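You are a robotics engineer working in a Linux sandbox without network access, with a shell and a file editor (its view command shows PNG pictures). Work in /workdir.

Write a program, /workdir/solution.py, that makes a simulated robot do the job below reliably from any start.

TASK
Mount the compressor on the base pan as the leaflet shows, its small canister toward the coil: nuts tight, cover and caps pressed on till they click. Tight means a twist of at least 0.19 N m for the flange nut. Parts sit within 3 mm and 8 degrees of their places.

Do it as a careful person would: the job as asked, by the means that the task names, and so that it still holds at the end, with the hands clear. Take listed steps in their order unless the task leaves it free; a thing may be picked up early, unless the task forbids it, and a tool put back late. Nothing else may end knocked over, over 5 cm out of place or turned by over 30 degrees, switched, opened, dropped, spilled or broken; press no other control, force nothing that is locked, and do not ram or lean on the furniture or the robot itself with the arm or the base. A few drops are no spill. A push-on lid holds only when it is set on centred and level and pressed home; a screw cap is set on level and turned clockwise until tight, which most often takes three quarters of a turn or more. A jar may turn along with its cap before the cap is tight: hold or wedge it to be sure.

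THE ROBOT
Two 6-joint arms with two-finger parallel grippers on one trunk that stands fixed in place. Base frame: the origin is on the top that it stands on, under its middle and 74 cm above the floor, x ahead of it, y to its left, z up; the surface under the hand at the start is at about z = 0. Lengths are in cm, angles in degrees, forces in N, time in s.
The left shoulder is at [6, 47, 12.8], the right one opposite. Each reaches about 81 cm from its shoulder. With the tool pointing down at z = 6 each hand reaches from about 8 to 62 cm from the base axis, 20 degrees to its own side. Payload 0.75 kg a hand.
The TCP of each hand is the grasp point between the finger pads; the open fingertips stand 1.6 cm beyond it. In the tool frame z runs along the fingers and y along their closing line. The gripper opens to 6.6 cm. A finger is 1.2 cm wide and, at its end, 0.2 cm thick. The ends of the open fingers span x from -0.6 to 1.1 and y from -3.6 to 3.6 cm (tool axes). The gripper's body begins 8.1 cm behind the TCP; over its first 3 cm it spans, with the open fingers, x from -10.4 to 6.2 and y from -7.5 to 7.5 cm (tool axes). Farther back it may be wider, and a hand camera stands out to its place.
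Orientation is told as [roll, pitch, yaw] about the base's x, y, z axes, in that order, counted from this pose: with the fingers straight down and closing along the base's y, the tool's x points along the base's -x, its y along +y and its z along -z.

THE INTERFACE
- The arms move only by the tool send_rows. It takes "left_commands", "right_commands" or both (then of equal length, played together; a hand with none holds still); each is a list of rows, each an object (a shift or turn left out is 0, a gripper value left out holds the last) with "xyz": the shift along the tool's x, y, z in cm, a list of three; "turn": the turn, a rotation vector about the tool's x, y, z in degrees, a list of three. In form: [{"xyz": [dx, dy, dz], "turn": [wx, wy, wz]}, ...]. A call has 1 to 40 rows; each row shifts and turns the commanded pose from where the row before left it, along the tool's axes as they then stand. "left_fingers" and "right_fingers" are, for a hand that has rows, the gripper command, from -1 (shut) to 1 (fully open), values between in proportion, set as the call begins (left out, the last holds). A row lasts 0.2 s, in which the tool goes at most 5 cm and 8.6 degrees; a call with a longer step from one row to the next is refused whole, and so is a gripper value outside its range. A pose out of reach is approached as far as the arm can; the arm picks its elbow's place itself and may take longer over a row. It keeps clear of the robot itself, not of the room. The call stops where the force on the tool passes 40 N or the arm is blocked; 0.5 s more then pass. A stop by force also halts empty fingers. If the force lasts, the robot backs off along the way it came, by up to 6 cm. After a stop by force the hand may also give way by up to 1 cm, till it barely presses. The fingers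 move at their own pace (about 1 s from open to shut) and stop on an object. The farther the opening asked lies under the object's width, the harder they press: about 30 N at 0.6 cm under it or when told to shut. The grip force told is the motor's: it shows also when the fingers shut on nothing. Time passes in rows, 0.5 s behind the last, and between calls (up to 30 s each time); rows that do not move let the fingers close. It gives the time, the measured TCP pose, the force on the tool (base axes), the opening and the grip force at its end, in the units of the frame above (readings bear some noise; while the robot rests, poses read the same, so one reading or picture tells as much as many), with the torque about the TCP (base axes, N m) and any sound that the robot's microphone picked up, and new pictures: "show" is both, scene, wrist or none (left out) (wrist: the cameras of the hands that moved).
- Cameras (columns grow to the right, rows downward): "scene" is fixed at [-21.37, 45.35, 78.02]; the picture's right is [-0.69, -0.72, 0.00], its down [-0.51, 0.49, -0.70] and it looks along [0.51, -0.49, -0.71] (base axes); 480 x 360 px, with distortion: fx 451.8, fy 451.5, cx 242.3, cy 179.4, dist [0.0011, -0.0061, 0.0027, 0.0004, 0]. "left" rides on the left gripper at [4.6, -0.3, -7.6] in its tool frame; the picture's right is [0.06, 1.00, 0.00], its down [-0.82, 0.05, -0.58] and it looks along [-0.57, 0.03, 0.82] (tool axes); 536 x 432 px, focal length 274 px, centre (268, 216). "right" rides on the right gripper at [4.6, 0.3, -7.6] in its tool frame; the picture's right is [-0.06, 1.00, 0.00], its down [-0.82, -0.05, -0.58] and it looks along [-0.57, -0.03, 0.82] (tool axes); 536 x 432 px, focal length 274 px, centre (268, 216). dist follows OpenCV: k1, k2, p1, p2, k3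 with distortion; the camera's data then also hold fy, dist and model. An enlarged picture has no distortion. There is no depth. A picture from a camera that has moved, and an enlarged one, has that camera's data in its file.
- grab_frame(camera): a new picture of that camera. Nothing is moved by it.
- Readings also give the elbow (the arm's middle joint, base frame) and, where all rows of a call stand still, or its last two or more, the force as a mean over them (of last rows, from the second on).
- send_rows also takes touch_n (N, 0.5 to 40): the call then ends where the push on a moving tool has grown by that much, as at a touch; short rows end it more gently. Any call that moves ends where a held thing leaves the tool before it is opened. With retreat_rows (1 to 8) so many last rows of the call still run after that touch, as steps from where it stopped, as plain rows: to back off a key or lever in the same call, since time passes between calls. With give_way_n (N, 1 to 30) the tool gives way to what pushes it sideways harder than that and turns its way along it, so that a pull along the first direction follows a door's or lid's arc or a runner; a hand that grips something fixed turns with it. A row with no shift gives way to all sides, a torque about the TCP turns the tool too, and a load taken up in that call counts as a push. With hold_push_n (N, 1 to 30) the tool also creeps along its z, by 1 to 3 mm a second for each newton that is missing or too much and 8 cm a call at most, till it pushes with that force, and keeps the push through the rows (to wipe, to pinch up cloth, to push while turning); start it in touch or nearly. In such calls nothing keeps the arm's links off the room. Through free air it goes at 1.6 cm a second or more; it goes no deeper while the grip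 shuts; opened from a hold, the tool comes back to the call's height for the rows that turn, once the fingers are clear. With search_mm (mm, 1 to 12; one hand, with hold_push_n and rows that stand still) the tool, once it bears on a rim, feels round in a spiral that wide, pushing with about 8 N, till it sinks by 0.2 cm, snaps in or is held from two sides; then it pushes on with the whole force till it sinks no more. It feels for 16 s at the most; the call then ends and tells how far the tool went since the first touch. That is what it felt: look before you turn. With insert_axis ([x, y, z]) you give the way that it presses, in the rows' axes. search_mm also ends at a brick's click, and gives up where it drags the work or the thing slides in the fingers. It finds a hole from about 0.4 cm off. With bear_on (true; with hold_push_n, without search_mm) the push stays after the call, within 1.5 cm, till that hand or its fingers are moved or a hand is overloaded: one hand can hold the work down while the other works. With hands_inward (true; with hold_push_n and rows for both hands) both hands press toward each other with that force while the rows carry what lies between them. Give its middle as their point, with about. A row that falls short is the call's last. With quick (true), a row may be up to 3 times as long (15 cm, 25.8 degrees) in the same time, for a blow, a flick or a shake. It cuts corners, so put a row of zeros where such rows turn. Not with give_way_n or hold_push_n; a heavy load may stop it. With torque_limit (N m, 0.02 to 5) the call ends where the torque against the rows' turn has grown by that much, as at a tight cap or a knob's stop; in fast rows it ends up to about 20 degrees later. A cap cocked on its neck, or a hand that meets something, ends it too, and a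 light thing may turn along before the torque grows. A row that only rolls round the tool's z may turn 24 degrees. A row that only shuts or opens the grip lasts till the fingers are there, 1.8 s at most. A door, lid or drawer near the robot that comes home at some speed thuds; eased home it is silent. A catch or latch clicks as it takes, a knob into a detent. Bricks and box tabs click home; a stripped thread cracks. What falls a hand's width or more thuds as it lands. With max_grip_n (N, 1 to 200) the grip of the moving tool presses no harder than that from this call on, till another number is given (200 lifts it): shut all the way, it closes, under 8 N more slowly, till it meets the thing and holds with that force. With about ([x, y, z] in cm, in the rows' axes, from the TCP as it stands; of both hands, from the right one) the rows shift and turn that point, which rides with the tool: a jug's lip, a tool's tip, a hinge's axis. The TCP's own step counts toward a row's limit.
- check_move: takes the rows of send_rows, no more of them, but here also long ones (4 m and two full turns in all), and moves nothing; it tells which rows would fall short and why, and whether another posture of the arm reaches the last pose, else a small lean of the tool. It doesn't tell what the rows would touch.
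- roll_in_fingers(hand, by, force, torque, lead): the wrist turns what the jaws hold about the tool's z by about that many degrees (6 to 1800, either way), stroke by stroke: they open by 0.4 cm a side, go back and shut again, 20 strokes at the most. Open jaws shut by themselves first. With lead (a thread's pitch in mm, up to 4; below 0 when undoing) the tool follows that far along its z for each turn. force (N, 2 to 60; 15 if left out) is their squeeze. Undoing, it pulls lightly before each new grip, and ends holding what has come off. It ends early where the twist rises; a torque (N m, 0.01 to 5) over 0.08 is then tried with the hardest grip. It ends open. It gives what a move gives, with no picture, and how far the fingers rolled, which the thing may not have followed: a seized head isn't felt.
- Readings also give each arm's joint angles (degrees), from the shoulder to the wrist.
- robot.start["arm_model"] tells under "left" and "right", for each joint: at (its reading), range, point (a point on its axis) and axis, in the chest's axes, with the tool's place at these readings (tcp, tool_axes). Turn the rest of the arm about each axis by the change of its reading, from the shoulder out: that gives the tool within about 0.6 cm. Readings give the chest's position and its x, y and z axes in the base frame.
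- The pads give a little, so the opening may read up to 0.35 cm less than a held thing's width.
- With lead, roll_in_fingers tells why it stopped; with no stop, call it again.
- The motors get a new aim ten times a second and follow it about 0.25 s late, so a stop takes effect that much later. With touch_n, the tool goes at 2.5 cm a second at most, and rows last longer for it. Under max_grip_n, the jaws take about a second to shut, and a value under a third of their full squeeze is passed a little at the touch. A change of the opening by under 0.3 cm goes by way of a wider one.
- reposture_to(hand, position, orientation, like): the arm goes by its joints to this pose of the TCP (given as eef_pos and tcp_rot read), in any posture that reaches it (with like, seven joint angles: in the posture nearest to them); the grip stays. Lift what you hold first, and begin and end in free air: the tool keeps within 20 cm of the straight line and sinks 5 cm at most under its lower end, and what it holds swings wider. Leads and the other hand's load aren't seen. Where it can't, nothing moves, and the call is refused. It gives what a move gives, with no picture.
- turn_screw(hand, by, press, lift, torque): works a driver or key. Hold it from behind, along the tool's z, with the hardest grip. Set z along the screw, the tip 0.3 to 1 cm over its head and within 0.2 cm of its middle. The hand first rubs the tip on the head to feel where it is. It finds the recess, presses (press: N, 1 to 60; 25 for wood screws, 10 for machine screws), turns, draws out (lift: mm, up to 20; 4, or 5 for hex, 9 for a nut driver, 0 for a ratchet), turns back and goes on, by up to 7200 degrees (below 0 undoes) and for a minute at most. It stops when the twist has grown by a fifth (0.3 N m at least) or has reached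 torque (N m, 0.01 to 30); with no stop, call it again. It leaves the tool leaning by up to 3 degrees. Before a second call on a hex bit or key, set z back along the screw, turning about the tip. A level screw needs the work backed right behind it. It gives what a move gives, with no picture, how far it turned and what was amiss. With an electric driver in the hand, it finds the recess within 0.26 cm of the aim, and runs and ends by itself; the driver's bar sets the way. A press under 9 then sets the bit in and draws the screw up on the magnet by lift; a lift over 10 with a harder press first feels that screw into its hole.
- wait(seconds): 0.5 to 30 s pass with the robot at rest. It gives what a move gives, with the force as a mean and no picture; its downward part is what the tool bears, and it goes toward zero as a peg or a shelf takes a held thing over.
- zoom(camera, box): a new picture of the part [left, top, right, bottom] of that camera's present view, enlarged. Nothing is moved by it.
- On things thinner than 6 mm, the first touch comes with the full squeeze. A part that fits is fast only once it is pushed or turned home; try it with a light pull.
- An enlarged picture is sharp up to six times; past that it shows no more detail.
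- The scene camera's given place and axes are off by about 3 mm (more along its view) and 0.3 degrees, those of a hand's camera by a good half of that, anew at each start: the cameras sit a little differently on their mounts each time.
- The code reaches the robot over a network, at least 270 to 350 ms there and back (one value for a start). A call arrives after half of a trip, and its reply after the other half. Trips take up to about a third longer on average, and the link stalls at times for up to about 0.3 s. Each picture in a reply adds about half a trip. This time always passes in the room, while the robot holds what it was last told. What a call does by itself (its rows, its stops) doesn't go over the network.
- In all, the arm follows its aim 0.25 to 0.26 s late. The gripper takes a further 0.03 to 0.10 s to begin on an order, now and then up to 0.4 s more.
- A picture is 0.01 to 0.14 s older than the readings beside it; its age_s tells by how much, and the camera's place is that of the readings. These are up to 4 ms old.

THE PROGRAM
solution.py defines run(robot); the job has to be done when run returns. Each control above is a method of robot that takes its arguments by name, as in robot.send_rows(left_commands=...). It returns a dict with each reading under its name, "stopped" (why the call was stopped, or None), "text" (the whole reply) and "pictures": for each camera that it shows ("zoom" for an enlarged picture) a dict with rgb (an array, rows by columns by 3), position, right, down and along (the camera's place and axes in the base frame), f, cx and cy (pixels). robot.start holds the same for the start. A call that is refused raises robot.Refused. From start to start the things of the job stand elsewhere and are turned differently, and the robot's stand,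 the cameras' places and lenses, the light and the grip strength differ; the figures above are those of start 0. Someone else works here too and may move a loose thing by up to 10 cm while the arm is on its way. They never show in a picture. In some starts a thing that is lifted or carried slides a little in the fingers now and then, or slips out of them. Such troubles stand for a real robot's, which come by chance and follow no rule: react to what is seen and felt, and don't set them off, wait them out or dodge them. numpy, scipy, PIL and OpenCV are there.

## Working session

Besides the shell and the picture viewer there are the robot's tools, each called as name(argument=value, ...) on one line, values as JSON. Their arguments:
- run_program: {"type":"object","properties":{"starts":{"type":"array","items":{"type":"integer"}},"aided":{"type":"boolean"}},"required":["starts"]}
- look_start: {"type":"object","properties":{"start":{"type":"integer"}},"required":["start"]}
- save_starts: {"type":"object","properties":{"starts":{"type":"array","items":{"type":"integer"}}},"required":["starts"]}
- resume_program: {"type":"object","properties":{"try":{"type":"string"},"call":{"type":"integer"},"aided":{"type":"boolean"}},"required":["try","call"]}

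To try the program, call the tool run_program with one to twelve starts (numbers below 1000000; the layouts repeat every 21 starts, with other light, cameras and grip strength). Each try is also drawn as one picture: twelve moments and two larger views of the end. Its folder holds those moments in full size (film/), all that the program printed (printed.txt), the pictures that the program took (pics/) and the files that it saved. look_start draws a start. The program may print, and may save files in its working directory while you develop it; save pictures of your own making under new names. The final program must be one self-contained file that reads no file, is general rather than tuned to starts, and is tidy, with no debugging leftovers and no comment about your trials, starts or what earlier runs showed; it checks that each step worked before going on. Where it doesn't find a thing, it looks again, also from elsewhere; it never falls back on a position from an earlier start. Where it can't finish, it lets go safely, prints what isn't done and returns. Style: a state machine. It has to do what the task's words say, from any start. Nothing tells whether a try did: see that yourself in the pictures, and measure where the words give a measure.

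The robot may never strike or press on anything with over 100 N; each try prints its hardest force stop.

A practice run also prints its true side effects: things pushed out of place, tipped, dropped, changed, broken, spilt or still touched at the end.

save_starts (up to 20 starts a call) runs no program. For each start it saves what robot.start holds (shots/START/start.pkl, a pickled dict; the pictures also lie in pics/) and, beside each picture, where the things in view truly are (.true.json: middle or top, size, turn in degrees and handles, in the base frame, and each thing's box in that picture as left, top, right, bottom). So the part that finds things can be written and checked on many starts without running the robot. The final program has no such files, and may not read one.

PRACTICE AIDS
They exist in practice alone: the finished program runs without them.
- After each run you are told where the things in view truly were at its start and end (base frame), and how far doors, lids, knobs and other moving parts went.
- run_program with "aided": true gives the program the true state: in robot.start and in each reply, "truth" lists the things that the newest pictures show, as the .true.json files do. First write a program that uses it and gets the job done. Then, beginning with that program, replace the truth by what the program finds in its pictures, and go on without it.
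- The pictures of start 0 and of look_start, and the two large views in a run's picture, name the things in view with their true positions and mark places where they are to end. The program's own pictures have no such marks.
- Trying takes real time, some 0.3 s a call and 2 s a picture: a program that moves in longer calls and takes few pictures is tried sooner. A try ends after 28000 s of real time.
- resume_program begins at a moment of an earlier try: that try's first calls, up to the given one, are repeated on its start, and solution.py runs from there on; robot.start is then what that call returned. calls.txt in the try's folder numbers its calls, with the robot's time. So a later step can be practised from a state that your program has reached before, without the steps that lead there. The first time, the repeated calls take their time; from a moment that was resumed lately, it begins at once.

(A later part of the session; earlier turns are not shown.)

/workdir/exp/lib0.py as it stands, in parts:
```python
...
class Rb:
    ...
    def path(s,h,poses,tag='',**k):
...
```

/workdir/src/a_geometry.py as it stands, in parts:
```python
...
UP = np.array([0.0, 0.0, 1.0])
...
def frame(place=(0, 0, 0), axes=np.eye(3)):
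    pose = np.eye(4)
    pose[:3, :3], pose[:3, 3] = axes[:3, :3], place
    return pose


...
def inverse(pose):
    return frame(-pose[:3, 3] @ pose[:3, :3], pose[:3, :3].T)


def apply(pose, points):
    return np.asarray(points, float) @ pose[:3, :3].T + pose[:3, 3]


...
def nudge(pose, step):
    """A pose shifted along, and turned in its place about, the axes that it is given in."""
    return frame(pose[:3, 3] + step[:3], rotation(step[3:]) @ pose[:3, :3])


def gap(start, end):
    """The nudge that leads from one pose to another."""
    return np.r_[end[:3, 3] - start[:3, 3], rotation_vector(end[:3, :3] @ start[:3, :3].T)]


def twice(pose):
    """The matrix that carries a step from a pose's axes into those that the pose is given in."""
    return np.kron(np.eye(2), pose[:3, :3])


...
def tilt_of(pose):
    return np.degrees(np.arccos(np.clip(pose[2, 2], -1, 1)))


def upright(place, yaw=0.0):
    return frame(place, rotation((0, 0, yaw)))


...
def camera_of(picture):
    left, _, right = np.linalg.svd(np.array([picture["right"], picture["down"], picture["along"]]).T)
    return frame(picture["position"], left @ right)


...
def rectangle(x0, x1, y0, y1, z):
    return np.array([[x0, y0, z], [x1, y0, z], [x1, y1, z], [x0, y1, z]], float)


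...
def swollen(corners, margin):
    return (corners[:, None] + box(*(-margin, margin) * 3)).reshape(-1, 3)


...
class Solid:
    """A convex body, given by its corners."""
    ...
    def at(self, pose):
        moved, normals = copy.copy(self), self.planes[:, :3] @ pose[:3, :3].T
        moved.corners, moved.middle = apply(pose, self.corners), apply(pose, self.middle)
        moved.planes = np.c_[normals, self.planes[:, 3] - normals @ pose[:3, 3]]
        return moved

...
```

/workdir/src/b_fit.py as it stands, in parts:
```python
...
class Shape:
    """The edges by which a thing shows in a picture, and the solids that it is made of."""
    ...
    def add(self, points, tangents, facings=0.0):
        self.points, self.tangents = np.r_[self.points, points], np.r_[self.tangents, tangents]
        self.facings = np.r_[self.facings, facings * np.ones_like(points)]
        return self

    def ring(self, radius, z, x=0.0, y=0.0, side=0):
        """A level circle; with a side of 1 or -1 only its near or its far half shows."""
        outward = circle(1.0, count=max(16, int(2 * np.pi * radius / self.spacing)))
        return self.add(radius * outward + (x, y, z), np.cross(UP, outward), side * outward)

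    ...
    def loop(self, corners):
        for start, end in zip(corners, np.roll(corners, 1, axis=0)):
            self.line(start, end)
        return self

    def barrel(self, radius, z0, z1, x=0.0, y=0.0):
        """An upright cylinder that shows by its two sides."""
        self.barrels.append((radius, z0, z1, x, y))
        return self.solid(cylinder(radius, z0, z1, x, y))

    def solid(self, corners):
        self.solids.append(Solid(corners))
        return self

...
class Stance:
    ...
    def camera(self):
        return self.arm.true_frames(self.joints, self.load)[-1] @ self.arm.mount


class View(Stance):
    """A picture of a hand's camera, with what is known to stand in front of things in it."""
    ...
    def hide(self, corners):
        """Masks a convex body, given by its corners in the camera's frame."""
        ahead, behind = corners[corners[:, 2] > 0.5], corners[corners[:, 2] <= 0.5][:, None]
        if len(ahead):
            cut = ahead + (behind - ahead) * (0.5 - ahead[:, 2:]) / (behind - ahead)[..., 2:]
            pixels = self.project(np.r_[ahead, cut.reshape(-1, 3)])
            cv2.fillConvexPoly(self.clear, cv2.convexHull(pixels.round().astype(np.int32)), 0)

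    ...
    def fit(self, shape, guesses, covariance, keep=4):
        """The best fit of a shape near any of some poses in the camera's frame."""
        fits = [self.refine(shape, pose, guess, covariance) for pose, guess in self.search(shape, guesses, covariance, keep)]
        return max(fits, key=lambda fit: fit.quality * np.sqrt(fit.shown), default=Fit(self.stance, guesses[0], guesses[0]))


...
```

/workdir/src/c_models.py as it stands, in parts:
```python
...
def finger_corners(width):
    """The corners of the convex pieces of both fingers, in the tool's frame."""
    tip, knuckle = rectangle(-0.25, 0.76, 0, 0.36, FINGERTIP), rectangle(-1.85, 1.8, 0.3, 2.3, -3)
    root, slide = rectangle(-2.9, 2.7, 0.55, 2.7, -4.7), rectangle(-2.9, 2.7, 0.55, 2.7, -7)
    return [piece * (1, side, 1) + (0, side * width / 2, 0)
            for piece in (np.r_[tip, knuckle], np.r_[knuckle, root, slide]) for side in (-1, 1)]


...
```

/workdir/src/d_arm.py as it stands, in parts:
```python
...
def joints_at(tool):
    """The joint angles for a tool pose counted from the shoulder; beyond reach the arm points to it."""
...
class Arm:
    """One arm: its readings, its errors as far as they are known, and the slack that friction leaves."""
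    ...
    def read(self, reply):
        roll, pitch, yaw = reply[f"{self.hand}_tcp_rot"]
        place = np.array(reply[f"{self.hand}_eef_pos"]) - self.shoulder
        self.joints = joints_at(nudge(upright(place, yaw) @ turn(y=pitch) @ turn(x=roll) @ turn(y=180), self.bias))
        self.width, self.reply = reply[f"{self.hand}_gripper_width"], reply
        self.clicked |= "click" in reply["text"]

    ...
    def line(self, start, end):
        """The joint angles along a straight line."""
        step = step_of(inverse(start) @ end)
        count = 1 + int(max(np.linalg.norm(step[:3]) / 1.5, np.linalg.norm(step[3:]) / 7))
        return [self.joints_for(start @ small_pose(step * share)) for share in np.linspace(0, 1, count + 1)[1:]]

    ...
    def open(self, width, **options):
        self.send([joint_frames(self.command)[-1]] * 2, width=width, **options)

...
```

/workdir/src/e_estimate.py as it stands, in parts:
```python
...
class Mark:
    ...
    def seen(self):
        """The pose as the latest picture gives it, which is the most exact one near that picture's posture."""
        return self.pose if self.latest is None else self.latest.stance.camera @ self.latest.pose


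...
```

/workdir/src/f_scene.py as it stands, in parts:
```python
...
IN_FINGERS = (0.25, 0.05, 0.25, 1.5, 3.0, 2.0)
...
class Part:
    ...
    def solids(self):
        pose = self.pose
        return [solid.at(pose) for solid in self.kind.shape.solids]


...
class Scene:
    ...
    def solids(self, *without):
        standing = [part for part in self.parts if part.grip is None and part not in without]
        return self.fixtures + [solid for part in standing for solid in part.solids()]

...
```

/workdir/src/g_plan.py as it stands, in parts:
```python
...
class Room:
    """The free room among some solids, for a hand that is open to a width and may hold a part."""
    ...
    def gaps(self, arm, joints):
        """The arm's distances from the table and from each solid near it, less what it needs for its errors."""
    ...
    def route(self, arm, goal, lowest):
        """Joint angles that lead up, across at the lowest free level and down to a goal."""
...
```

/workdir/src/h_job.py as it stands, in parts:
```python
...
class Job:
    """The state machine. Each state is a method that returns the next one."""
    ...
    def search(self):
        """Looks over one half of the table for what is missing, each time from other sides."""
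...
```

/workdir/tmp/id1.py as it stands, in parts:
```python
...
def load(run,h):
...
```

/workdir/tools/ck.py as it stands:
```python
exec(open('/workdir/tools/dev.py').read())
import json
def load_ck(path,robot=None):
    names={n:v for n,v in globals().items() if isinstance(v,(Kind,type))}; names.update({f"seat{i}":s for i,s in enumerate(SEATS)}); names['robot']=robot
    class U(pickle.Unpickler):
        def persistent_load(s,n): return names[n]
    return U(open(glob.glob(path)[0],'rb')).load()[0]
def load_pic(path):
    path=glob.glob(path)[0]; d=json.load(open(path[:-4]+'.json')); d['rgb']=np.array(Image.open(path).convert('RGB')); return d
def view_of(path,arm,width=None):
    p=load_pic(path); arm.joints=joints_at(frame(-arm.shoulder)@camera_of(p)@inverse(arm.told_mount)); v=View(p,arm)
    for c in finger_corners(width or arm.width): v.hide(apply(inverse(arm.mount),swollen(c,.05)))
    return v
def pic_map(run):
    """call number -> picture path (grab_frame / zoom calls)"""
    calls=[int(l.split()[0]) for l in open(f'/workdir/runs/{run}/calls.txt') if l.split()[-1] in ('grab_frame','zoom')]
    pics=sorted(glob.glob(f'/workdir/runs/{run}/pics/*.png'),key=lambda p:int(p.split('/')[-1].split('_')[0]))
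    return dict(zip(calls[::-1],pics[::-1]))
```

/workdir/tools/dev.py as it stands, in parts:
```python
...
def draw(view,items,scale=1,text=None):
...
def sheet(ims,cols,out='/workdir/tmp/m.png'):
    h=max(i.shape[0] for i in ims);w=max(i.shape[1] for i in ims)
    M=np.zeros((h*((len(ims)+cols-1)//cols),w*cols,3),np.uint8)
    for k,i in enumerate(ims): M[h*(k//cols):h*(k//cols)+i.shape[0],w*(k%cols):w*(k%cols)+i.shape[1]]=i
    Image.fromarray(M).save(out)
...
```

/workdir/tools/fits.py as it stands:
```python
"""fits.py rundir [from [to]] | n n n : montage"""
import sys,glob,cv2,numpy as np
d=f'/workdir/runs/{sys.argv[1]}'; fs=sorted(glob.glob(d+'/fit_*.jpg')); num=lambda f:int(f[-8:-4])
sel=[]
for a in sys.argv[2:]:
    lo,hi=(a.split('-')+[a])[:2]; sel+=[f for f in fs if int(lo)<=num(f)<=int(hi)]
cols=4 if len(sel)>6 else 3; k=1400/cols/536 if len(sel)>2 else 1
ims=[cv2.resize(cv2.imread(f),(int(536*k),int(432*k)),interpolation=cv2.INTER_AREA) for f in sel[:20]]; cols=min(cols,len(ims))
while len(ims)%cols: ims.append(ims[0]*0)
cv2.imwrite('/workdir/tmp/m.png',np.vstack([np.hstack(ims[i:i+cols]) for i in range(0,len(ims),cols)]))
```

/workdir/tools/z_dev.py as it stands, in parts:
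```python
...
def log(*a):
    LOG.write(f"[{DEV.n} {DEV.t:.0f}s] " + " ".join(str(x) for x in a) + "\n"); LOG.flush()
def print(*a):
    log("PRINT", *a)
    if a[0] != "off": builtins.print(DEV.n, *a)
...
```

View /workdir/tmp/m.png

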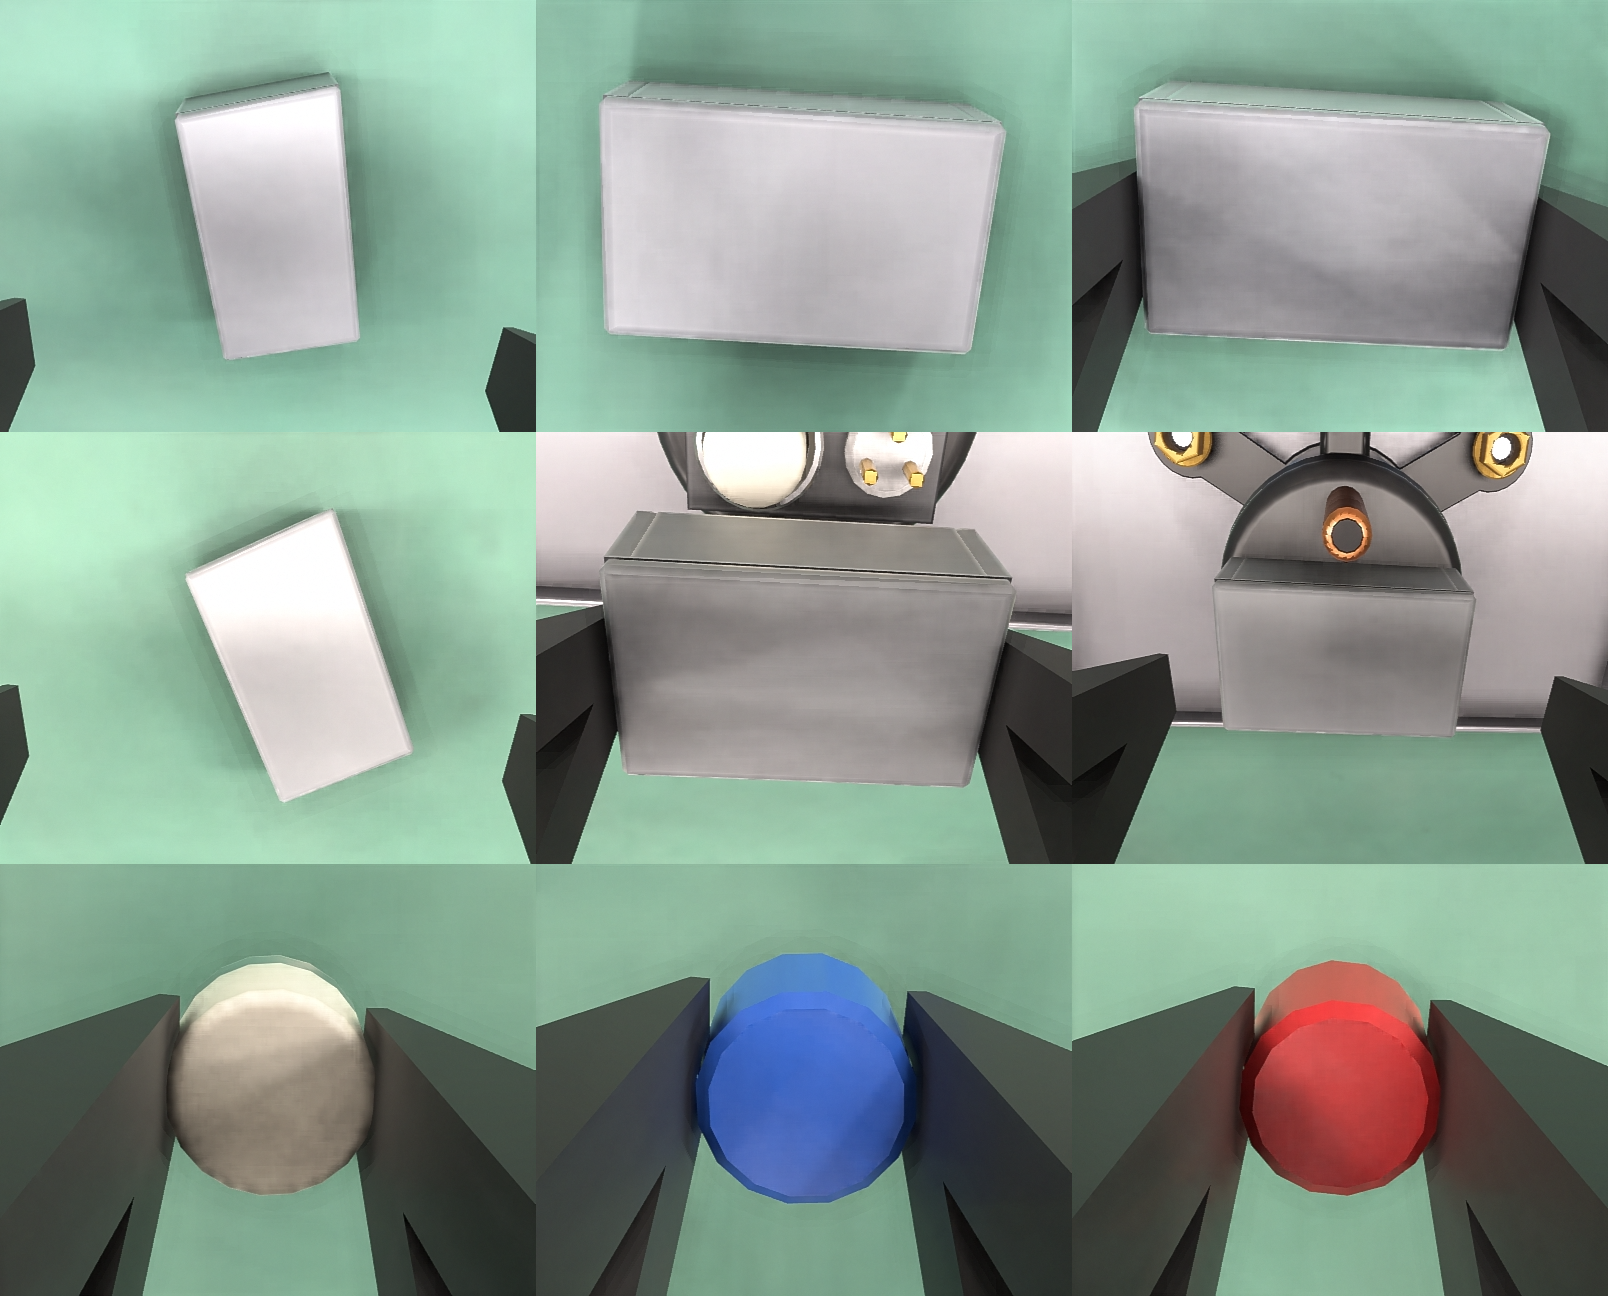

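```bash
cd /workdir && cat > tools/cases.py <<'E'
"""cases(runs, kinds): logged fits with truth -> dict(run,n,kind,state,view builder,true pose)"""
exec(open('/workdir/tools/ck.py').read())
import re,os
KINDS={k.name:k for k in list(globals().values()) if isinstance(k,Kind)}
def vec(s): return np.array([float(x) for x in re.split(r'[ ,]+',s.strip()) if x])
def cases(runs,names):
    for run in runs:
        pm=pic_map(run); cks=sorted(glob.glob(f'/workdir/runs/{run}/ck_*'),key=lambda p:(int(p.split('ck_')[1][:4]),os.path.getmtime(p))); seen=set(); cache={}
        lines=open(f'/workdir/runs/{run}/log.txt').read().split('\n'); widths=[(int(l.split()[0]),float(re.search(r' w([\d.]+) g',l).group(1))) for l in open(f'/workdir/runs/{run}/moves.txt') if l[0].isdigit()]
        for l in lines:
            m=re.match(r'\[(\d+) \d+s\] STATE (\w+)',l)
            if m: state,sn,k=m.group(2),int(m.group(1)),0; continue
            m=re.match(r'\[(\d+) \d+s\] +fit (.*?) q([\d.]+) shown([\d.]+) at\[(.*?)\] yaw([-\d.]+) tilt([\d.]+) moved.* truth\[(.*?)\] yaw([-\d.]+) tilt(\d+)',l)
            if not m or m.group(2) not in names: continue
            n=int(m.group(1))
            if n in seen or n not in pm or state in('survey','search'): continue
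            seen.add(n); kind=KINDS[m.group(2)]
            after=[c for c in cks if int(c.split('ck_')[1][:4])>=n]; c=after[0] if after else cks[-1]
            if c not in cache: cache={c:load_ck(c)}
            job=cache[c]; arm=copy.copy(job.arm); arm.width=[w for q,w in widths if q<n][-1]
            held=abs(arm.width-kind.width)<.45; arm.held=None; arm.reply=None
            yield dict(run=run,n=n,kind=kind.name,state=state,held=held,pic=pm[n],arm=vars(arm),at=vec(m.group(5)),yaw=float(m.group(6)),tilt=float(m.group(7)),q=float(m.group(3)),truth=vec(m.group(8)),tyaw=float(m.group(9)),ttilt=int(m.group(10)))
def case_view(c,masked):
    arm=Arm.__new__(Arm); vars(arm).update(c['arm']); p=load_pic(c['pic']); arm.joints=joints_at(frame(-arm.shoulder)@camera_of(p)@inverse(arm.told_mount)); v=View(p,arm)
    for k in finger_corners(arm.width):
        if masked: v.hide(apply(inverse(arm.mount),swollen(k,.05)))
        else: v.blockers.append(Solid(k*(1,1,1)+np.sign(k)*(0,.2,0)).at(inverse(arm.mount)))
    return v
if __name__=='__main__' and len(sys.argv)>1 and sys.argv[1]=='make':
    runs=[p.split('/')[-1] for a in sys.argv[3:] for p in sorted(glob.glob('/workdir/runs/'+a))]
    C=list(cases(runs,[k for k in KINDS if k not in('base pan','nut rack')])); pickle.dump(C,open(sys.argv[2],'wb'))
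    print(Counter((c['kind'],c['held'],c['ttilt']<=1) for c in C))
E
time python3 tools/cases.py make tmp/c40.pkl '040_*'
```

```text
Counter({('flange nut', False, True): 162, ('grommet', True, True): 142, ('flange nut', True, True): 124, ('grommet', False, True): 121, ('compressor', True, True): 48, ('compressor', False, True): 38, ('flange nut', True, False): 36, ('overload protector', True, False): 36, ('overload protector', False, True): 15, ('overload protector', True, True): 15, ('terminal cover', True, False): 13, ('terminal cover', False, True): 11, ('terminal cover', True, True): 11, ('compressor', True, False): 9, ('blue cap', False, True): 5, ('red cap', True, True): 5, ('blue cap', True, True): 4, ('red cap', True, False): 4, ('grommet', True, False): 2, ('red cap', False, True): 2})
real	0m1.528s
user	0m1.270s
sys	0m0.209s
```

```bash
cd /workdir && cat > tools/heldtest.py <<'E'
exec(open('/workdir/tools/cases.py').read())
def true_pose(c,v):
    kind=KINDS[c['kind']]; cam=v.camera; top=c['at']+kind.height*UP; z=c['truth'][2]+kind.height/2
    p=cam[:3,3]+(top-cam[:3,3])*(z-cam[2,3])/(top[2]-cam[2,3]); g=inverse(cam)@upright(p-kind.height*UP,c['yaw'])
    A=twice(cam).T@np.diag([.15,.15,.01,.05,.05,2]); return v.fit(kind.shape,[g],A@A.T).pose
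def test(name,shape=None,masked=False,spread=IN_FINGERS,file='tmp/c40.pkl',most=40,show=False,pert=.6):
    kind=KINDS[name]; kind.shape=shape or kind.shape
    C=[c for c in pickle.load(open(file,'rb')) if c['kind']==name and c['held'] and c['ttilt']<=1]; C=C[::1+len(C)//most]
    rng=np.random.default_rng(1); R=[]; ims=[]
    for c in C:
        v=case_view(c,masked); t=true_pose(c,v); A=twice(v.arm.mount).T@np.diag(spread)
        for k in range(2):
            f=v.fit(kind.shape,[nudge(t,A@rng.normal(size=6)*pert)],A@A.T); w=v.camera@f.pose; d=gap(v.camera@t,w)
            R.append([d[2],np.hypot(*d[:2]),tilt_of(w),f.quality,f.shown])
            if show and (abs(d[2])>show or tilt_of(w)>3.5): ims.append(draw(v,[(kind.shape,t),(kind.shape,f.pose)],.72,f"{c['run']} {c['n']} {c['state']} {np.round(R[-1],2)}"))
    R=np.array(R); print(f"{name} masked{masked} n{len(R)} z med{np.median(R[:,0]):.2f} sd{R[:,0].std():.2f} max{np.abs(R[:,0]).max():.2f} | xy mean{R[:,1].mean():.3f} max{R[:,1].max():.2f} | tilt mean{R[:,2].mean():.1f} max{R[:,2].max():.1f} | q med{np.median(R[:,3]):.2f} min{R[:,3].min():.2f} s{R[:,4].mean():.2f}")
    if ims: sheet(ims[:12],4)
E
cat > tmp/v.py <<'E'
exec(open('/workdir/tools/heldtest.py').read())
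def drum(r,foot,sh,*tops):
    s=Shape(0.05).ring(r,foot,side=1).barrel(r,foot,sh).ring(r,sh)
    for a,z in tops: s.ring(a,z)
    return s
for n in ('overload protector','blue cap','red cap','terminal cover','flange nut','grommet','compressor'):
    test(n,masked=True,most=24); test(n,most=24)
    if n[0]=='o': test(n,drum(.734,.02,1.27))
    if n[0]=='b': test(n,drum(.81,0,1.39,(.71,1.49)))
    if n[0]=='r': test(n,drum(.71,0,1.39,(.61,1.49)))
    if n[0]=='g': test(n,drum(1.187,.1,1.52,(.51,1.6)))
E
time python3 tmp/v.py
```

```text
overload protector maskedTrue n30 z med0.33 sd0.31 max1.28 | xy mean0.043 max0.15 | tilt mean3.4 max7.5 | q med0.94 min0.72 s0.63
overload protector maskedFalse n30 z med0.19 sd0.18 max0.51 | xy mean0.036 max0.08 | tilt mean3.1 max7.4 | q med0.82 min0.75 s1.00
overload protector maskedFalse n30 z med0.09 sd0.23 max0.39 | xy mean0.042 max0.18 | tilt mean2.2 max8.0 | q med0.84 min0.69 s1.00
blue cap maskedTrue n8 z med0.03 sd0.10 max0.21 | xy mean0.018 max0.03 | tilt mean0.4 max0.8 | q med0.91 min0.85 s0.62
blue cap maskedFalse n8 z med0.05 sd0.05 max0.11 | xy mean0.016 max0.03 | tilt mean0.3 max0.5 | q med0.90 min0.88 s1.00
blue cap maskedFalse n8 z med0.06 sd0.05 max0.12 | xy mean0.018 max0.03 | tilt mean0.3 max0.5 | q med0.90 min0.89 s1.00
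red cap maskedTrue n10 z med0.03 sd0.21 max0.53 | xy mean0.029 max0.09 | tilt mean1.9 max5.5 | q med0.97 min0.91 s0.63
red cap maskedFalse n10 z med-0.02 sd0.05 max0.08 | xy mean0.014 max0.02 | tilt mean0.3 max0.6 | q med0.93 min0.91 s1.00
red cap maskedFalse n10 z med-0.02 sd0.05 max0.08 | xy mean0.014 max0.02 | tilt mean0.4 max0.7 | q med0.93 min0.92 s1.00
terminal cover maskedTrue n22 z med-0.00 sd0.15 max0.61 | xy mean0.050 max0.43 | tilt mean1.7 max7.0 | q med0.86 min0.73 s0.82
terminal cover maskedFalse n22 z med-0.07 sd0.11 max0.32 | xy mean0.034 max0.07 | tilt mean1.1 max2.2 | q med0.83 min0.71 s1.00
flange nut maskedTrue n42 z med-0.08 sd0.16 max0.46 | xy mean0.023 max0.07 | tilt mean1.3 max2.9 | q med0.79 min0.70 s0.61
flange nut maskedFalse n42 z med-0.14 sd0.14 max0.40 | xy mean0.022 max0.07 | tilt mean1.1 max3.6 | q med0.74 min0.63 s0.87
grommet maskedTrue n48 z med0.03 sd0.06 max0.14 | xy mean0.016 max0.04 | tilt mean0.7 max1.4 | q med0.90 min0.70 s0.76
grommet maskedFalse n48 z med0.03 sd0.07 max0.22 | xy mean0.017 max0.12 | tilt mean0.7 max2.5 | q med0.86 min0.69 s1.00
grommet maskedFalse n72 z med-0.04 sd0.09 max0.33 | xy mean0.023 max0.12 | tilt mean2.3 max4.4 | q med0.78 min0.63 s1.00
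compressor maskedTrue n32 z med0.04 sd0.08 max0.21 | xy mean0.056 max0.24 | tilt mean0.5 max1.7 | q med0.62 min0.50 s0.82
compressor maskedFalse n32 z med0.04 sd0.08 max0.14 | xy mean0.067 max0.22 | tilt mean0.5 max1.3 | q med0.59 min0.37 s0.92
real	6m10.141s
user	6m1.451s
sys	0m7.493s
```

```bash
cd /workdir && cat > tmp/v.py <<'E'
exec(open('/workdir/tools/heldtest.py').read())
def drum(r,foot,sh,*tops):
    s=Shape(0.05).ring(r,foot,side=1).barrel(r,foot,sh).ring(r,sh)
    for a,z in tops: s.ring(a,z)
    return s
test('overload protector',drum(.734,.02,1.27),show=.25)
E
time python3 tmp/v.py
```

```text
overload protector maskedFalse n30 z med0.09 sd0.23 max0.39 | xy mean0.042 max0.18 | tilt mean2.2 max8.0 | q med0.84 min0.69 s1.00
real	0m8.458s
user	0m8.032s
sys	0m0.517s
```

View /workdir/tmp/m.png

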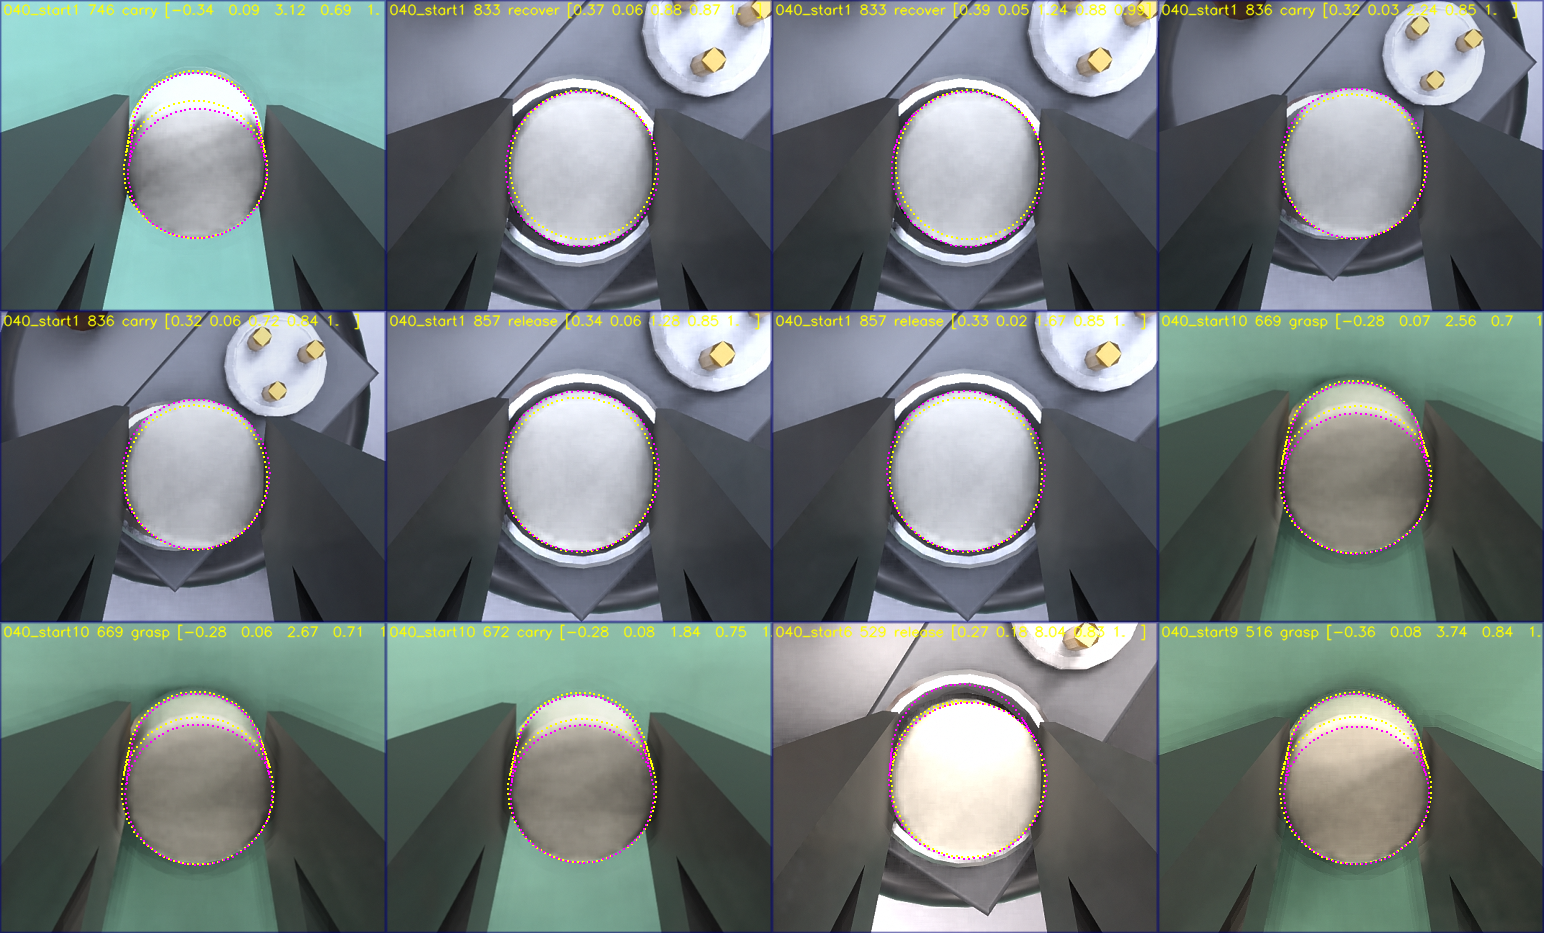

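```bash
cd /workdir && cat > tmp/v.py <<'E'
exec(open('/workdir/tools/heldtest.py').read())
def drum(r,foot,sh): return Shape(0.05).ring(r,foot,side=1).barrel(r,foot,sh).ring(r,sh,side=-1)
test('overload protector',drum(.734,.02,1.27))
test('overload protector',drum(.742,.1,1.3))
test('overload protector',drum(.742,.02,1.3),show=.2)
def cover(seam,n,top=2.34,w=1.48,l=2.42):
    bottom, t = rectangle(-w, w, -l, l, 0), rectangle(-w, w, -l, l, top)
    shape = Shape(0.1).loop(bottom).solid(np.r_[bottom, t])
    if seam==1: shape.loop(t)
    else:
        for a,b in zip(t,np.roll(t,1,0)):
            k=len(shape.points); shape.line(a,b); shape.facings[k:]=-(a+b)*(1,1,0)
        if seam: shape.loop(rectangle(-w, w, -l, l, seam))
    shape.spacing=n
    for start, end in zip(bottom, t): shape.line(start, end)
    shape.spacing=.1
    return shape
for a in ((1,.3),(0,.3),(2.1,.3),(2.15,.3)): print(a); test('terminal cover',cover(*a))
E
time python3 tmp/v.py
```

```text
overload protector maskedFalse n30 z med0.07 sd0.18 max0.49 | xy mean0.036 max0.17 | tilt mean2.2 max8.8 | q med0.86 min0.77 s1.00
overload protector maskedFalse n30 z med-0.02 sd0.12 max0.24 | xy mean0.044 max0.10 | tilt mean1.9 max5.0 | q med0.89 min0.76 s1.00
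overload protector maskedFalse n30 z med-0.02 sd0.15 max0.44 | xy mean0.054 max0.12 | tilt mean2.3 max4.8 | q med0.86 min0.74 s1.00
(1, 0.3)
terminal cover maskedFalse n22 z med-0.04 sd0.10 max0.28 | xy mean0.033 max0.07 | tilt mean1.3 max2.8 | q med0.85 min0.74 s1.00
(0, 0.3)
terminal cover maskedFalse n22 z med-0.05 sd0.09 max0.29 | xy mean0.043 max0.11 | tilt mean1.0 max2.7 | q med0.88 min0.78 s1.00
(2.1, 0.3)
terminal cover maskedFalse n22 z med-0.06 sd0.13 max0.33 | xy mean0.041 max0.13 | tilt mean1.0 max2.6 | q med0.86 min0.80 s1.00
(2.15, 0.3)
terminal cover maskedFalse n22 z med-0.03 sd0.11 max0.32 | xy mean0.030 max0.07 | tilt mean1.3 max2.8 | q med0.85 min0.75 s1.00
real	1m18.187s
user	1m15.294s
sys	0m2.969s
```

```bash
cd /workdir && f() { echo "== $1"; W=165 tools/lg 040_start$1 $2 $3 | sed -E 's/ lead .*//'; }; f 4 238 272; f 7 352 380; f 0 268 360
```

```text
== 4
[239] STATE check compressor left w6.6
[241] fit compressor q0.75 s0.95 at[23.82 -4.38 2.26] yaw0.3 tilt0.3 truth[23.6, -5.0, 8.7] yaw-90.0 tilt0 err[0.24 0.6 -0.04]
[241] PRINT off [-0.01 -0.02 0.01 0.1 0.26 -0.25]
[241] STATE choose compressor left w6.6
[241] STATE approach flange nut left w6.6 cost4.5 stroke0.0 lean20 to seat4
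[246] fit flange nut q0.80 s1.00 at[38.05 -25.65 -0.09] yaw15.6 tilt0.1 truth[37.6, -26.4, 0.5] yaw165.0 tilt0 err[0.45 0.75 -0.09]
[246] STATE approach flange nut right w6.58 cost4.5 stroke0.0 lean20 to seat4
[250] fit flange nut q0.84 s1.00 at[38.04 -25.66 -0.06] yaw15.7 tilt0.0 truth[37.6, -26.4, 0.5] yaw165.0 tilt0 err[0.44 0.74 -0.06]
[250] STATE grasp flange nut right w6.58 cost4.4 stroke0.0 lean20 to seat4
[254] fit flange nut q0.79 s1.00 at[38.08 -25.69 -0.01] yaw15.7 tilt0.1 truth[37.6, -26.4, 0.5] yaw165.0 tilt0 err[0.48 0.71 -0.01]
[259] lower 4 miss [-0.06 -0.02 0. ]
[262] fit flange nut q0.83 s0.59 at[38.1 -25.64 0. ] yaw14.6 tilt2.6 truth[37.7, -26.4, 0.5] yaw164.0 tilt1 err[0.41 0.74 0. ]
[262] STATE carry flange nut right w1.22
[265] fit flange nut q0.86 s0.59 at[38.14 -25.45 2.7 ] yaw14.8 tilt3.1 truth[37.7, -26.2, 3.2] yaw165.0 tilt1 err[0.45 0.72 -0. ]
[265] PRINT flange nut, carry: there is no free way
[265] STATE recover flange nut right w1.22
[268] fit flange nut q0.86 s0.58 at[38.23 -25.43 2.77] yaw14.8 tilt3.0 truth[37.8, -26.2, 3.2] yaw165.0 tilt1 err[0.44 0.75 0.07]
[268] STATE carry flange nut right w1.22
[271] fit flange nut q0.86 s0.58 at[38.34 -25.27 5.5 ] yaw15.3 tilt3.2 truth[38.0, -26.0, 5.9] yaw165.0 tilt2 err[0.35 0.71 0.1 ]
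[271] PRINT flange nut, carry: there is no free way
[271] STATE recover flange nut right w1.22
== 7
[353] fit landmark q0.73 s0.70 at[26.3 -5.13 0.2 ] yaw-0.7 tilt1.0 
[353] STATE insert flange nut right w1.24
[360] lower 6 miss [0.07 0.03 0.33]
[364] lower 4 miss [0.02 0.06 -0.16]
[364] STATE release flange nut right w1.24
[367] fit flange nut q0.79 s0.61 at[27.2 -0.15 3.12] yaw164.3 tilt2.3 truth[26.9, 0.0, 3.8] yaw134.0 tilt0 err[0.3 -0.17 -0.18]
[369] STATE check flange nut right w2.83
[371] fit flange nut q0.69 s1.00 at[27.24 -0.13 3.04] yaw164.4 tilt1.8 truth[26.9, 0.0, 3.8] yaw134.0 tilt0 err[0.33 -0.15 -0.26]
[371] PRINT off [-0.02 0.01 0.48 1.07 -1.01 0.06]
[371] STATE straddle flange nut right w2.83
[371] PRINT flange nut, straddle: there is no free way
[371] STATE recover flange nut right w2.83
[374] STATE choose flange nut right w4.03
[374] STATE approach flange nut right w4.03 cost3.8 stroke0.0 lean29 to seat4
[374] PRINT flange nut, approach: there is no free way
[374] STATE recover flange nut right w4.03
== 0
[268] fit compressor q0.71 s0.82 at[29.08 0.11 2.3 ] yaw-0.8 tilt1.0 truth[28.6, 0.0, 8.8] yaw-91.0 tilt1 err[0.58 0.09 -0.1 ]
[270] STATE check compressor left w6.59
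[272] fit compressor q0.71 s0.93 at[29.06 0.05 2.41] yaw-0.6 tilt0.2 truth[28.5, 0.0, 8.7] yaw-91.0 tilt0 err[0.58 0.04 0.11]
[272] PRINT off [0. -0.06 0.1 0.07 0.23 -0.56]
[272] STATE choose compressor left w6.59
[272] STATE approach flange nut left w6.59 cost5.4 stroke0.0 lean10 to [16. -2. 0.]
[277] fit flange nut q0.50 s1.00 at[31.72 -24.21 -0.02] yaw39.1 tilt0.0 truth[31.7, -24.2, 0.5] yaw-59.0 tilt0 err[0.02 -0.01 -0.02]
[277] fit flange nut q0.49 s1.00 at[31.75 -24.21 -0.1 ] yaw36.2 tilt1.1 truth[31.7, -24.2, 0.5] yaw-59.0 tilt0 err[0.04 -0.01 -0.1 ]
[277] PRINT flange nut, approach: the part is not where it was seen
[277] STATE recover flange nut right w6.63
[280] STATE choose flange nut right w6.63
[280] STATE approach flange nut right w6.63 cost5.6 stroke0.0 lean-0 to [16. -2. 0.]
[284] fit flange nut q0.55 s1.00 at[45.23 -10.42 0.01] yaw35.0 tilt0.1 truth[45.1, -10.4, 0.5] yaw-61.0 tilt0 err[0.13 -0.02 0.01]
[284] fit flange nut q0.60 s1.00 at[45.21 -10.43 -0.15] yaw33.4 tilt1.7 truth[45.1, -10.4, 0.5] yaw-61.0 tilt0 err[0.09 -0.02 -0.15]
[284] STATE approach flange nut right w6.63 cost5.6 stroke0.0 lean-10 to [16. -2. 0.]
[288] fit flange nut q0.71 s1.00 at[45.25 -10.43 -0.02] yaw34.6 tilt0.1 truth[45.1, -10.4, 0.5] yaw-61.0 tilt0 err[0.15 -0.03 -0.02]
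[288] STATE grasp flange nut right w6.63 cost5.7 stroke0.0 lean-10 to [16. -2. 0.]
[292] fit flange nut q0.78 s1.00 at[45.23 -10.45 -0.02] yaw34.5 tilt0.1 truth[45.1, -10.4, 0.5] yaw-61.0 tilt0 err[0.13 -0.05 -0.02]
[297] lower 4 miss [0.01 -0.03 0.07]
[300] fit flange nut q0.78 s0.60 at[45.21 -10.47 0.05] yaw34.9 tilt1.0 truth[45.1, -10.4, 0.5] yaw-55.0 tilt0 err[0.1 -0.06 0.05]
[300] STATE carry flange nut right w1.23
[303] fit flange nut q0.79 s0.60 at[45.35 -10.3 2.93] yaw35.3 tilt1.1 truth[45.2, -10.2, 3.3] yaw-55.0 tilt0 err[0.14 -0.1 0.13]
[305] STATE align flange nut right w1.23
[307] fit flange nut q0.87 s0.62 at[15.89 -2.14 1.27] yaw-66.0 tilt0.7 truth[15.8, -2.3, 1.8] yaw-157.0 tilt1 err[0.09 0.16 -0.03]
[307] STATE insert flange nut right w1.23
[312] lower 4 miss [-0.02 0.02 0.12]
[314] lower 2 miss [-0.05 -0.03 0.01]
[318] lower 4 miss [-0.13 -0.24 -0.07]
[318] STATE release flange nut right w1.23
[321] fit flange nut q0.86 s0.61 at[16.11 -1.65 0.09] yaw-66.3 tilt1.4 truth[15.9, -1.8, 0.5] yaw-157.0 tilt1 err[0.2 0.14 0.09]
[323] STATE check flange nut right w2.85
[325] fit flange nut q0.52 s1.00 at[16.1 -1.67 -0.01] yaw-66.3 tilt1.3 truth[15.9, -1.8, 0.5] yaw-157.0 tilt0 err[0.19 0.12 -0.01]
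[325] fit flange nut q0.60 s1.00 at[16.2 -1.56 -0.25] yaw-65.5 tilt1.5 truth[15.9, -1.8, 0.5] yaw-157.0 tilt0 err[0.3 0.25 -0.25]
[325] PRINT off [0.1 0.34 -0.01 1.21 -0.49 -1.35]
[325] STATE choose flange nut right w2.85
[325] STATE approach flange nut right w2.85 cost3.0 stroke0.0 lean20 to seat4
[332] fit flange nut q0.85 s1.00 at[16.05 -1.81 -0.28] yaw-66.4 tilt1.3 truth[15.9, -1.8, 0.5] yaw-157.0 tilt0 err[0.14 -0.02 -0.28]
[332] STATE grasp flange nut left w6.59 cost3.1 stroke0.0 lean20 to seat4
[336] fit flange nut q0.83 s1.00 at[16.01 -1.8 -0.08] yaw-66.5 tilt1.3 truth[15.9, -1.8, 0.5] yaw-157.0 tilt0 err[0.11 -0.01 -0.08]
[341] lower 4 miss [-0.01 0.02 0.09]
[344] fit flange nut q0.73 s0.80 at[16.27 -1.75 -0.01] yaw-66.8 tilt1.0 truth[16.2, -1.8, 0.5] yaw-160.0 tilt0 err[0.07 0.04 -0.01]
[344] STATE carry flange nut left w1.57
[347] fit flange nut q0.76 s0.80 at[16.21 -1.76 2.44] yaw-67.2 tilt0.9 truth[16.1, -1.8, 2.9] yaw-160.0 tilt0 err[0.12 0.03 0.04]
[348] !! ['heard: thud', 'stopped in row 18 (left hand): the held thing left the tool; the commanded pose is now the measured one']
[348] PRINT flange nut, carry: the arm was stopped on its way
[348] STATE recover flange nut left w0.0
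[351] STATE choose flange nut left w1.18
[351] STATE approach flange nut left w1.18 cost5.6 stroke0.0 lean-20 to seat4
[352] PRINT flange nut, approach: there is no free way
[352] STATE recover flange nut left w6.54
[355] STATE choose flange nut left w6.54
[355] STATE approach flange nut left w6.54 cost5.6 stroke0.0 lean-20 to seat4
[356] PRINT flange nut, approach: there is no free way
[356] STATE recover flange nut left w6.54
```

```bash
cd /workdir && python3 tools/fits.py 040_start0 221-227 277 284 325-347; tools/mv 040_start0 336 348 | cut -c1-170
cat > tmp/v.py <<'E'
exec(open('/workdir/tools/ck.py').read())
def why(room,arm,goal,lowest):
    keep=Room.is_free; k=[0]
    def f(self,arm,path,margin):
        r=keep(self,arm,path,margin); k[0]+=1
        if margin<1 and k[0]%3==0:
            g=np.array([self.gaps(arm,j).min() for j in path]); print(margin,len(path),r,g[:7].round(2),g.min().round(2),g[-9:].round(2))
        return r
    Room.is_free=f; print('from',arm.joints,'to',goal); room.route(arm,goal,lowest); Room.is_free=keep
def travel(self,goal,lowest):
    why(Room(self.scene.solids(), self.arm.width, self.arm.held),self.arm,goal,lowest); raise Setback
Job.travel=travel; Arm.open=lambda s,w,**k:setattr(s,'width',w); Arm.rise=lambda *a:0; Job.measure_grip=lambda s:0
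for r,st in (('4/ck_0268_carry','carry'),('7/ck_0371_straddle','straddle'),('0/ck_0351_approach','approach')):
    job=load_ck(f'/workdir/runs/040_start{r}*'); print(r)
    try: getattr(job,st)()
    except Setback: pass
E
python3 tmp/v.py | cut -c1-190
```

```text
337 l rows2 [-0.73 -0.38 -0.75 0. 0. 0. ] pos[15.69 -1.31 3.72] F[-0.8 13.7 -0.1] T[-0.07 -0.03 -0.1] w2.81 g0.0
 glide [-0.33 -0.13 0.02] went [-0.35 -0.18 0.1 0.53 -0.01 0.68] lead [0. 2.11 -0.55 -0.13 0.67 0.4 ]
338 l rows2 [0.21 -0.03 0.48 0. 0. 0. ] pos[15.69 -1.35 3.3] F[1.5 -7.0 0.4] T[0.08 -0.01 -0.09] w2.81 g0.0
 glide [0.01 0.02 -0.45] went [0. -0.04 -0.42 -0.2 0.06 -0.22] lead [-0.11 0.05 0.88 -0.06 -0.32 -0.33]
339 l rows2 [0.01 0.19 0.6 0. 0. 0. ] pos[15.7 -1.29 2.81] F[0.4 -4.4 1.6] T[0.12 0.01 0.0] w2.81 g0.0
 glide [0.01 0.04 -0.45] went [0.01 0.06 -0.49 -0.12 0.01 -0.24] lead [0.11 0.21 0.8 -0.03 -0.27 -0.22]
340 l rows2 [-0.13 0.07 0.66 0. 0. 0. ] pos[15.7 -1.26 2.4] F[0.8 -4.6 1.4] T[0.08 0.06 -0.08] w2.81 g0.1
 glide [0. 0.02 -0.45] went [0. 0.03 -0.41 -0.12 0. -0.22] lead [0.18 0.43 0.93 -0.06 -0.48 -0.31]
341 l rows2 [-0.17 0.04 0.69 0. 0. 0. ] pos[15.71 -1.25 1.87] F[1.0 -1.8 3.4] T[0.12 0.06 -0.11] w2.81 g0.0
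 glide [0. 0.01 -0.44] went [0.01 0.01 -0.53 -0.33 0.06 -0.29] lead [0.18 0.74 0.76 -0.05 -0.25 -0.45]
342 l rows2 [0. 0. 0. 0. 0. 0.] {'left_fingers': -1.0} pos[15.88 -1.27 1.76] F[1.6 -8.1 5.3] T[-0.13 -0.07 -0.13] w1.57 g30.0
345 l rows10 [0.85 0.14 -4.22 -1.8 -1.8 0.2 ] pos[15.81 -1.25 4.13] F[-0.1 0.3 -5.1] T[-0.12 -0.01 0.06] w1.57 g29.8
348 l rows40 [1.57 10.05 -12.59 26.8 -8.9 -161.8 ] pos[19.18 -0.46 17.22] F[-3.9 15.9 -5.2] T[-0.05 0.02 0.09] w0.0 g23.9 stopped in row 18 (left hand): the held thing le
4/ck_0268_carry
from [ 24.077   7.424 120.735  23.378  43.25  111.432] to [ 72.487  50.93   42.153  -7.722 106.388 -30.386]
0.6 35 False [2.31 2.31 2.31 2.31 2.31 4.12 6.2 ] -0.99 [-0.51  0.04  0.22  0.56  0.92  1.36  1.36  1.25  1.25]
0.6 46 False [2.31 2.31 2.31 2.31 2.31 2.31 2.59] -0.46 [0.63 0.63 0.2  0.89 1.4  1.4  1.45 1.25 1.25]
0.6 54 False [2.31 2.31 2.31 2.31 2.31 2.31 2.59] 0.13 [1.21 0.66 0.13 0.41 1.4  1.4  1.45 1.25 1.25]
0.6 63 False [2.31 2.31 2.31 2.31 2.31 2.31 2.59] 0.25 [1.42 0.66 0.25 0.36 1.4  1.4  1.45 1.26 1.25]
0.6 67 False [2.31 2.31 2.31 2.31 2.31 2.31 2.31] -0.42 [-0.41  0.59  0.08  0.52  1.4   1.4   1.45  1.25  1.25]
0.6 78 False [2.31 2.31 2.31 2.31 2.31 2.31 2.4 ] 0.33 [1.57 0.66 0.37 0.33 1.4  1.4  1.45 1.29 1.25]
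0.6 86 False [2.31 2.31 2.31 2.31 2.31 2.31 2.59] 0.3 [1.7  0.67 0.45 0.3  1.4  1.4  1.45 1.31 1.25]
7/ck_0371_straddle
from [ 70.176  51.907  35.549  -9.548 108.367 -39.031] to [  1.503 -25.159 100.512   3.233 103.726  -1.094]
0.6 47 False [1.14 1.15 1.25 0.1  0.04 0.38 0.38] 0.04 [28.97 28.99 28.98 28.94 28.86 28.75 28.6  28.42 28.42]
0.6 49 False [1.14 1.15 1.25 0.07 0.22 0.59 1.39] 0.07 [29.42 29.41 29.38 29.26 29.1  28.91 28.68 28.42 28.42]
0.6 54 False [1.14 1.15 1.25 0.05 0.27 0.67 1.47] 0.05 [29.41 29.38 29.32 29.24 29.14 29.02 28.88 28.88 28.42]
0.6 50 False [1.14 1.15 1.25 0.03 0.25 0.67 1.44] 0.03 [29.25 29.15 29.02 28.85 28.66 28.42 28.42 28.42 28.42]
0.6 53 False [1.14 1.15 1.25 0.03 0.25 0.67 1.44] 0.03 [29.37 29.31 29.23 29.01 28.73 28.42 28.42 28.42 28.42]
0/ck_0351_approach
from [-76.91   48.012  24.229   7.729 125.039  22.667] to [-46.946  58.124  26.     -9.602  79.053  11.029]
0.6 24 False [7.65 7.65 9.35 2.74 2.17 1.35 0.66] -0.0 [ 1.87  2.68  2.68  1.46  1.2   0.87  0.41 -0.    0.97]
0.6 33 False [7.65 7.85 7.76 7.67 7.58 7.58 9.17] 0.03 [5.29 4.11 2.89 1.64 1.17 0.85 0.42 0.03 0.97]
0.6 43 False [7.65 7.84 7.74 7.64 7.53 7.5  7.47] 0.05 [5.39 4.19 2.96 1.7  1.21 0.84 0.45 0.05 0.97]
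0.6 91 False [ 7.65  7.85  7.77  7.77  9.11 10.44 11.95] 0.08 [5.58 4.37 3.11 1.83 1.32 0.9  0.45 0.08 0.97]
0.6 98 False [7.65 7.84 7.74 7.63 7.52 7.5  7.45] 0.08 [5.59 4.37 3.12 1.84 1.32 0.91 0.45 0.08 0.97]
```

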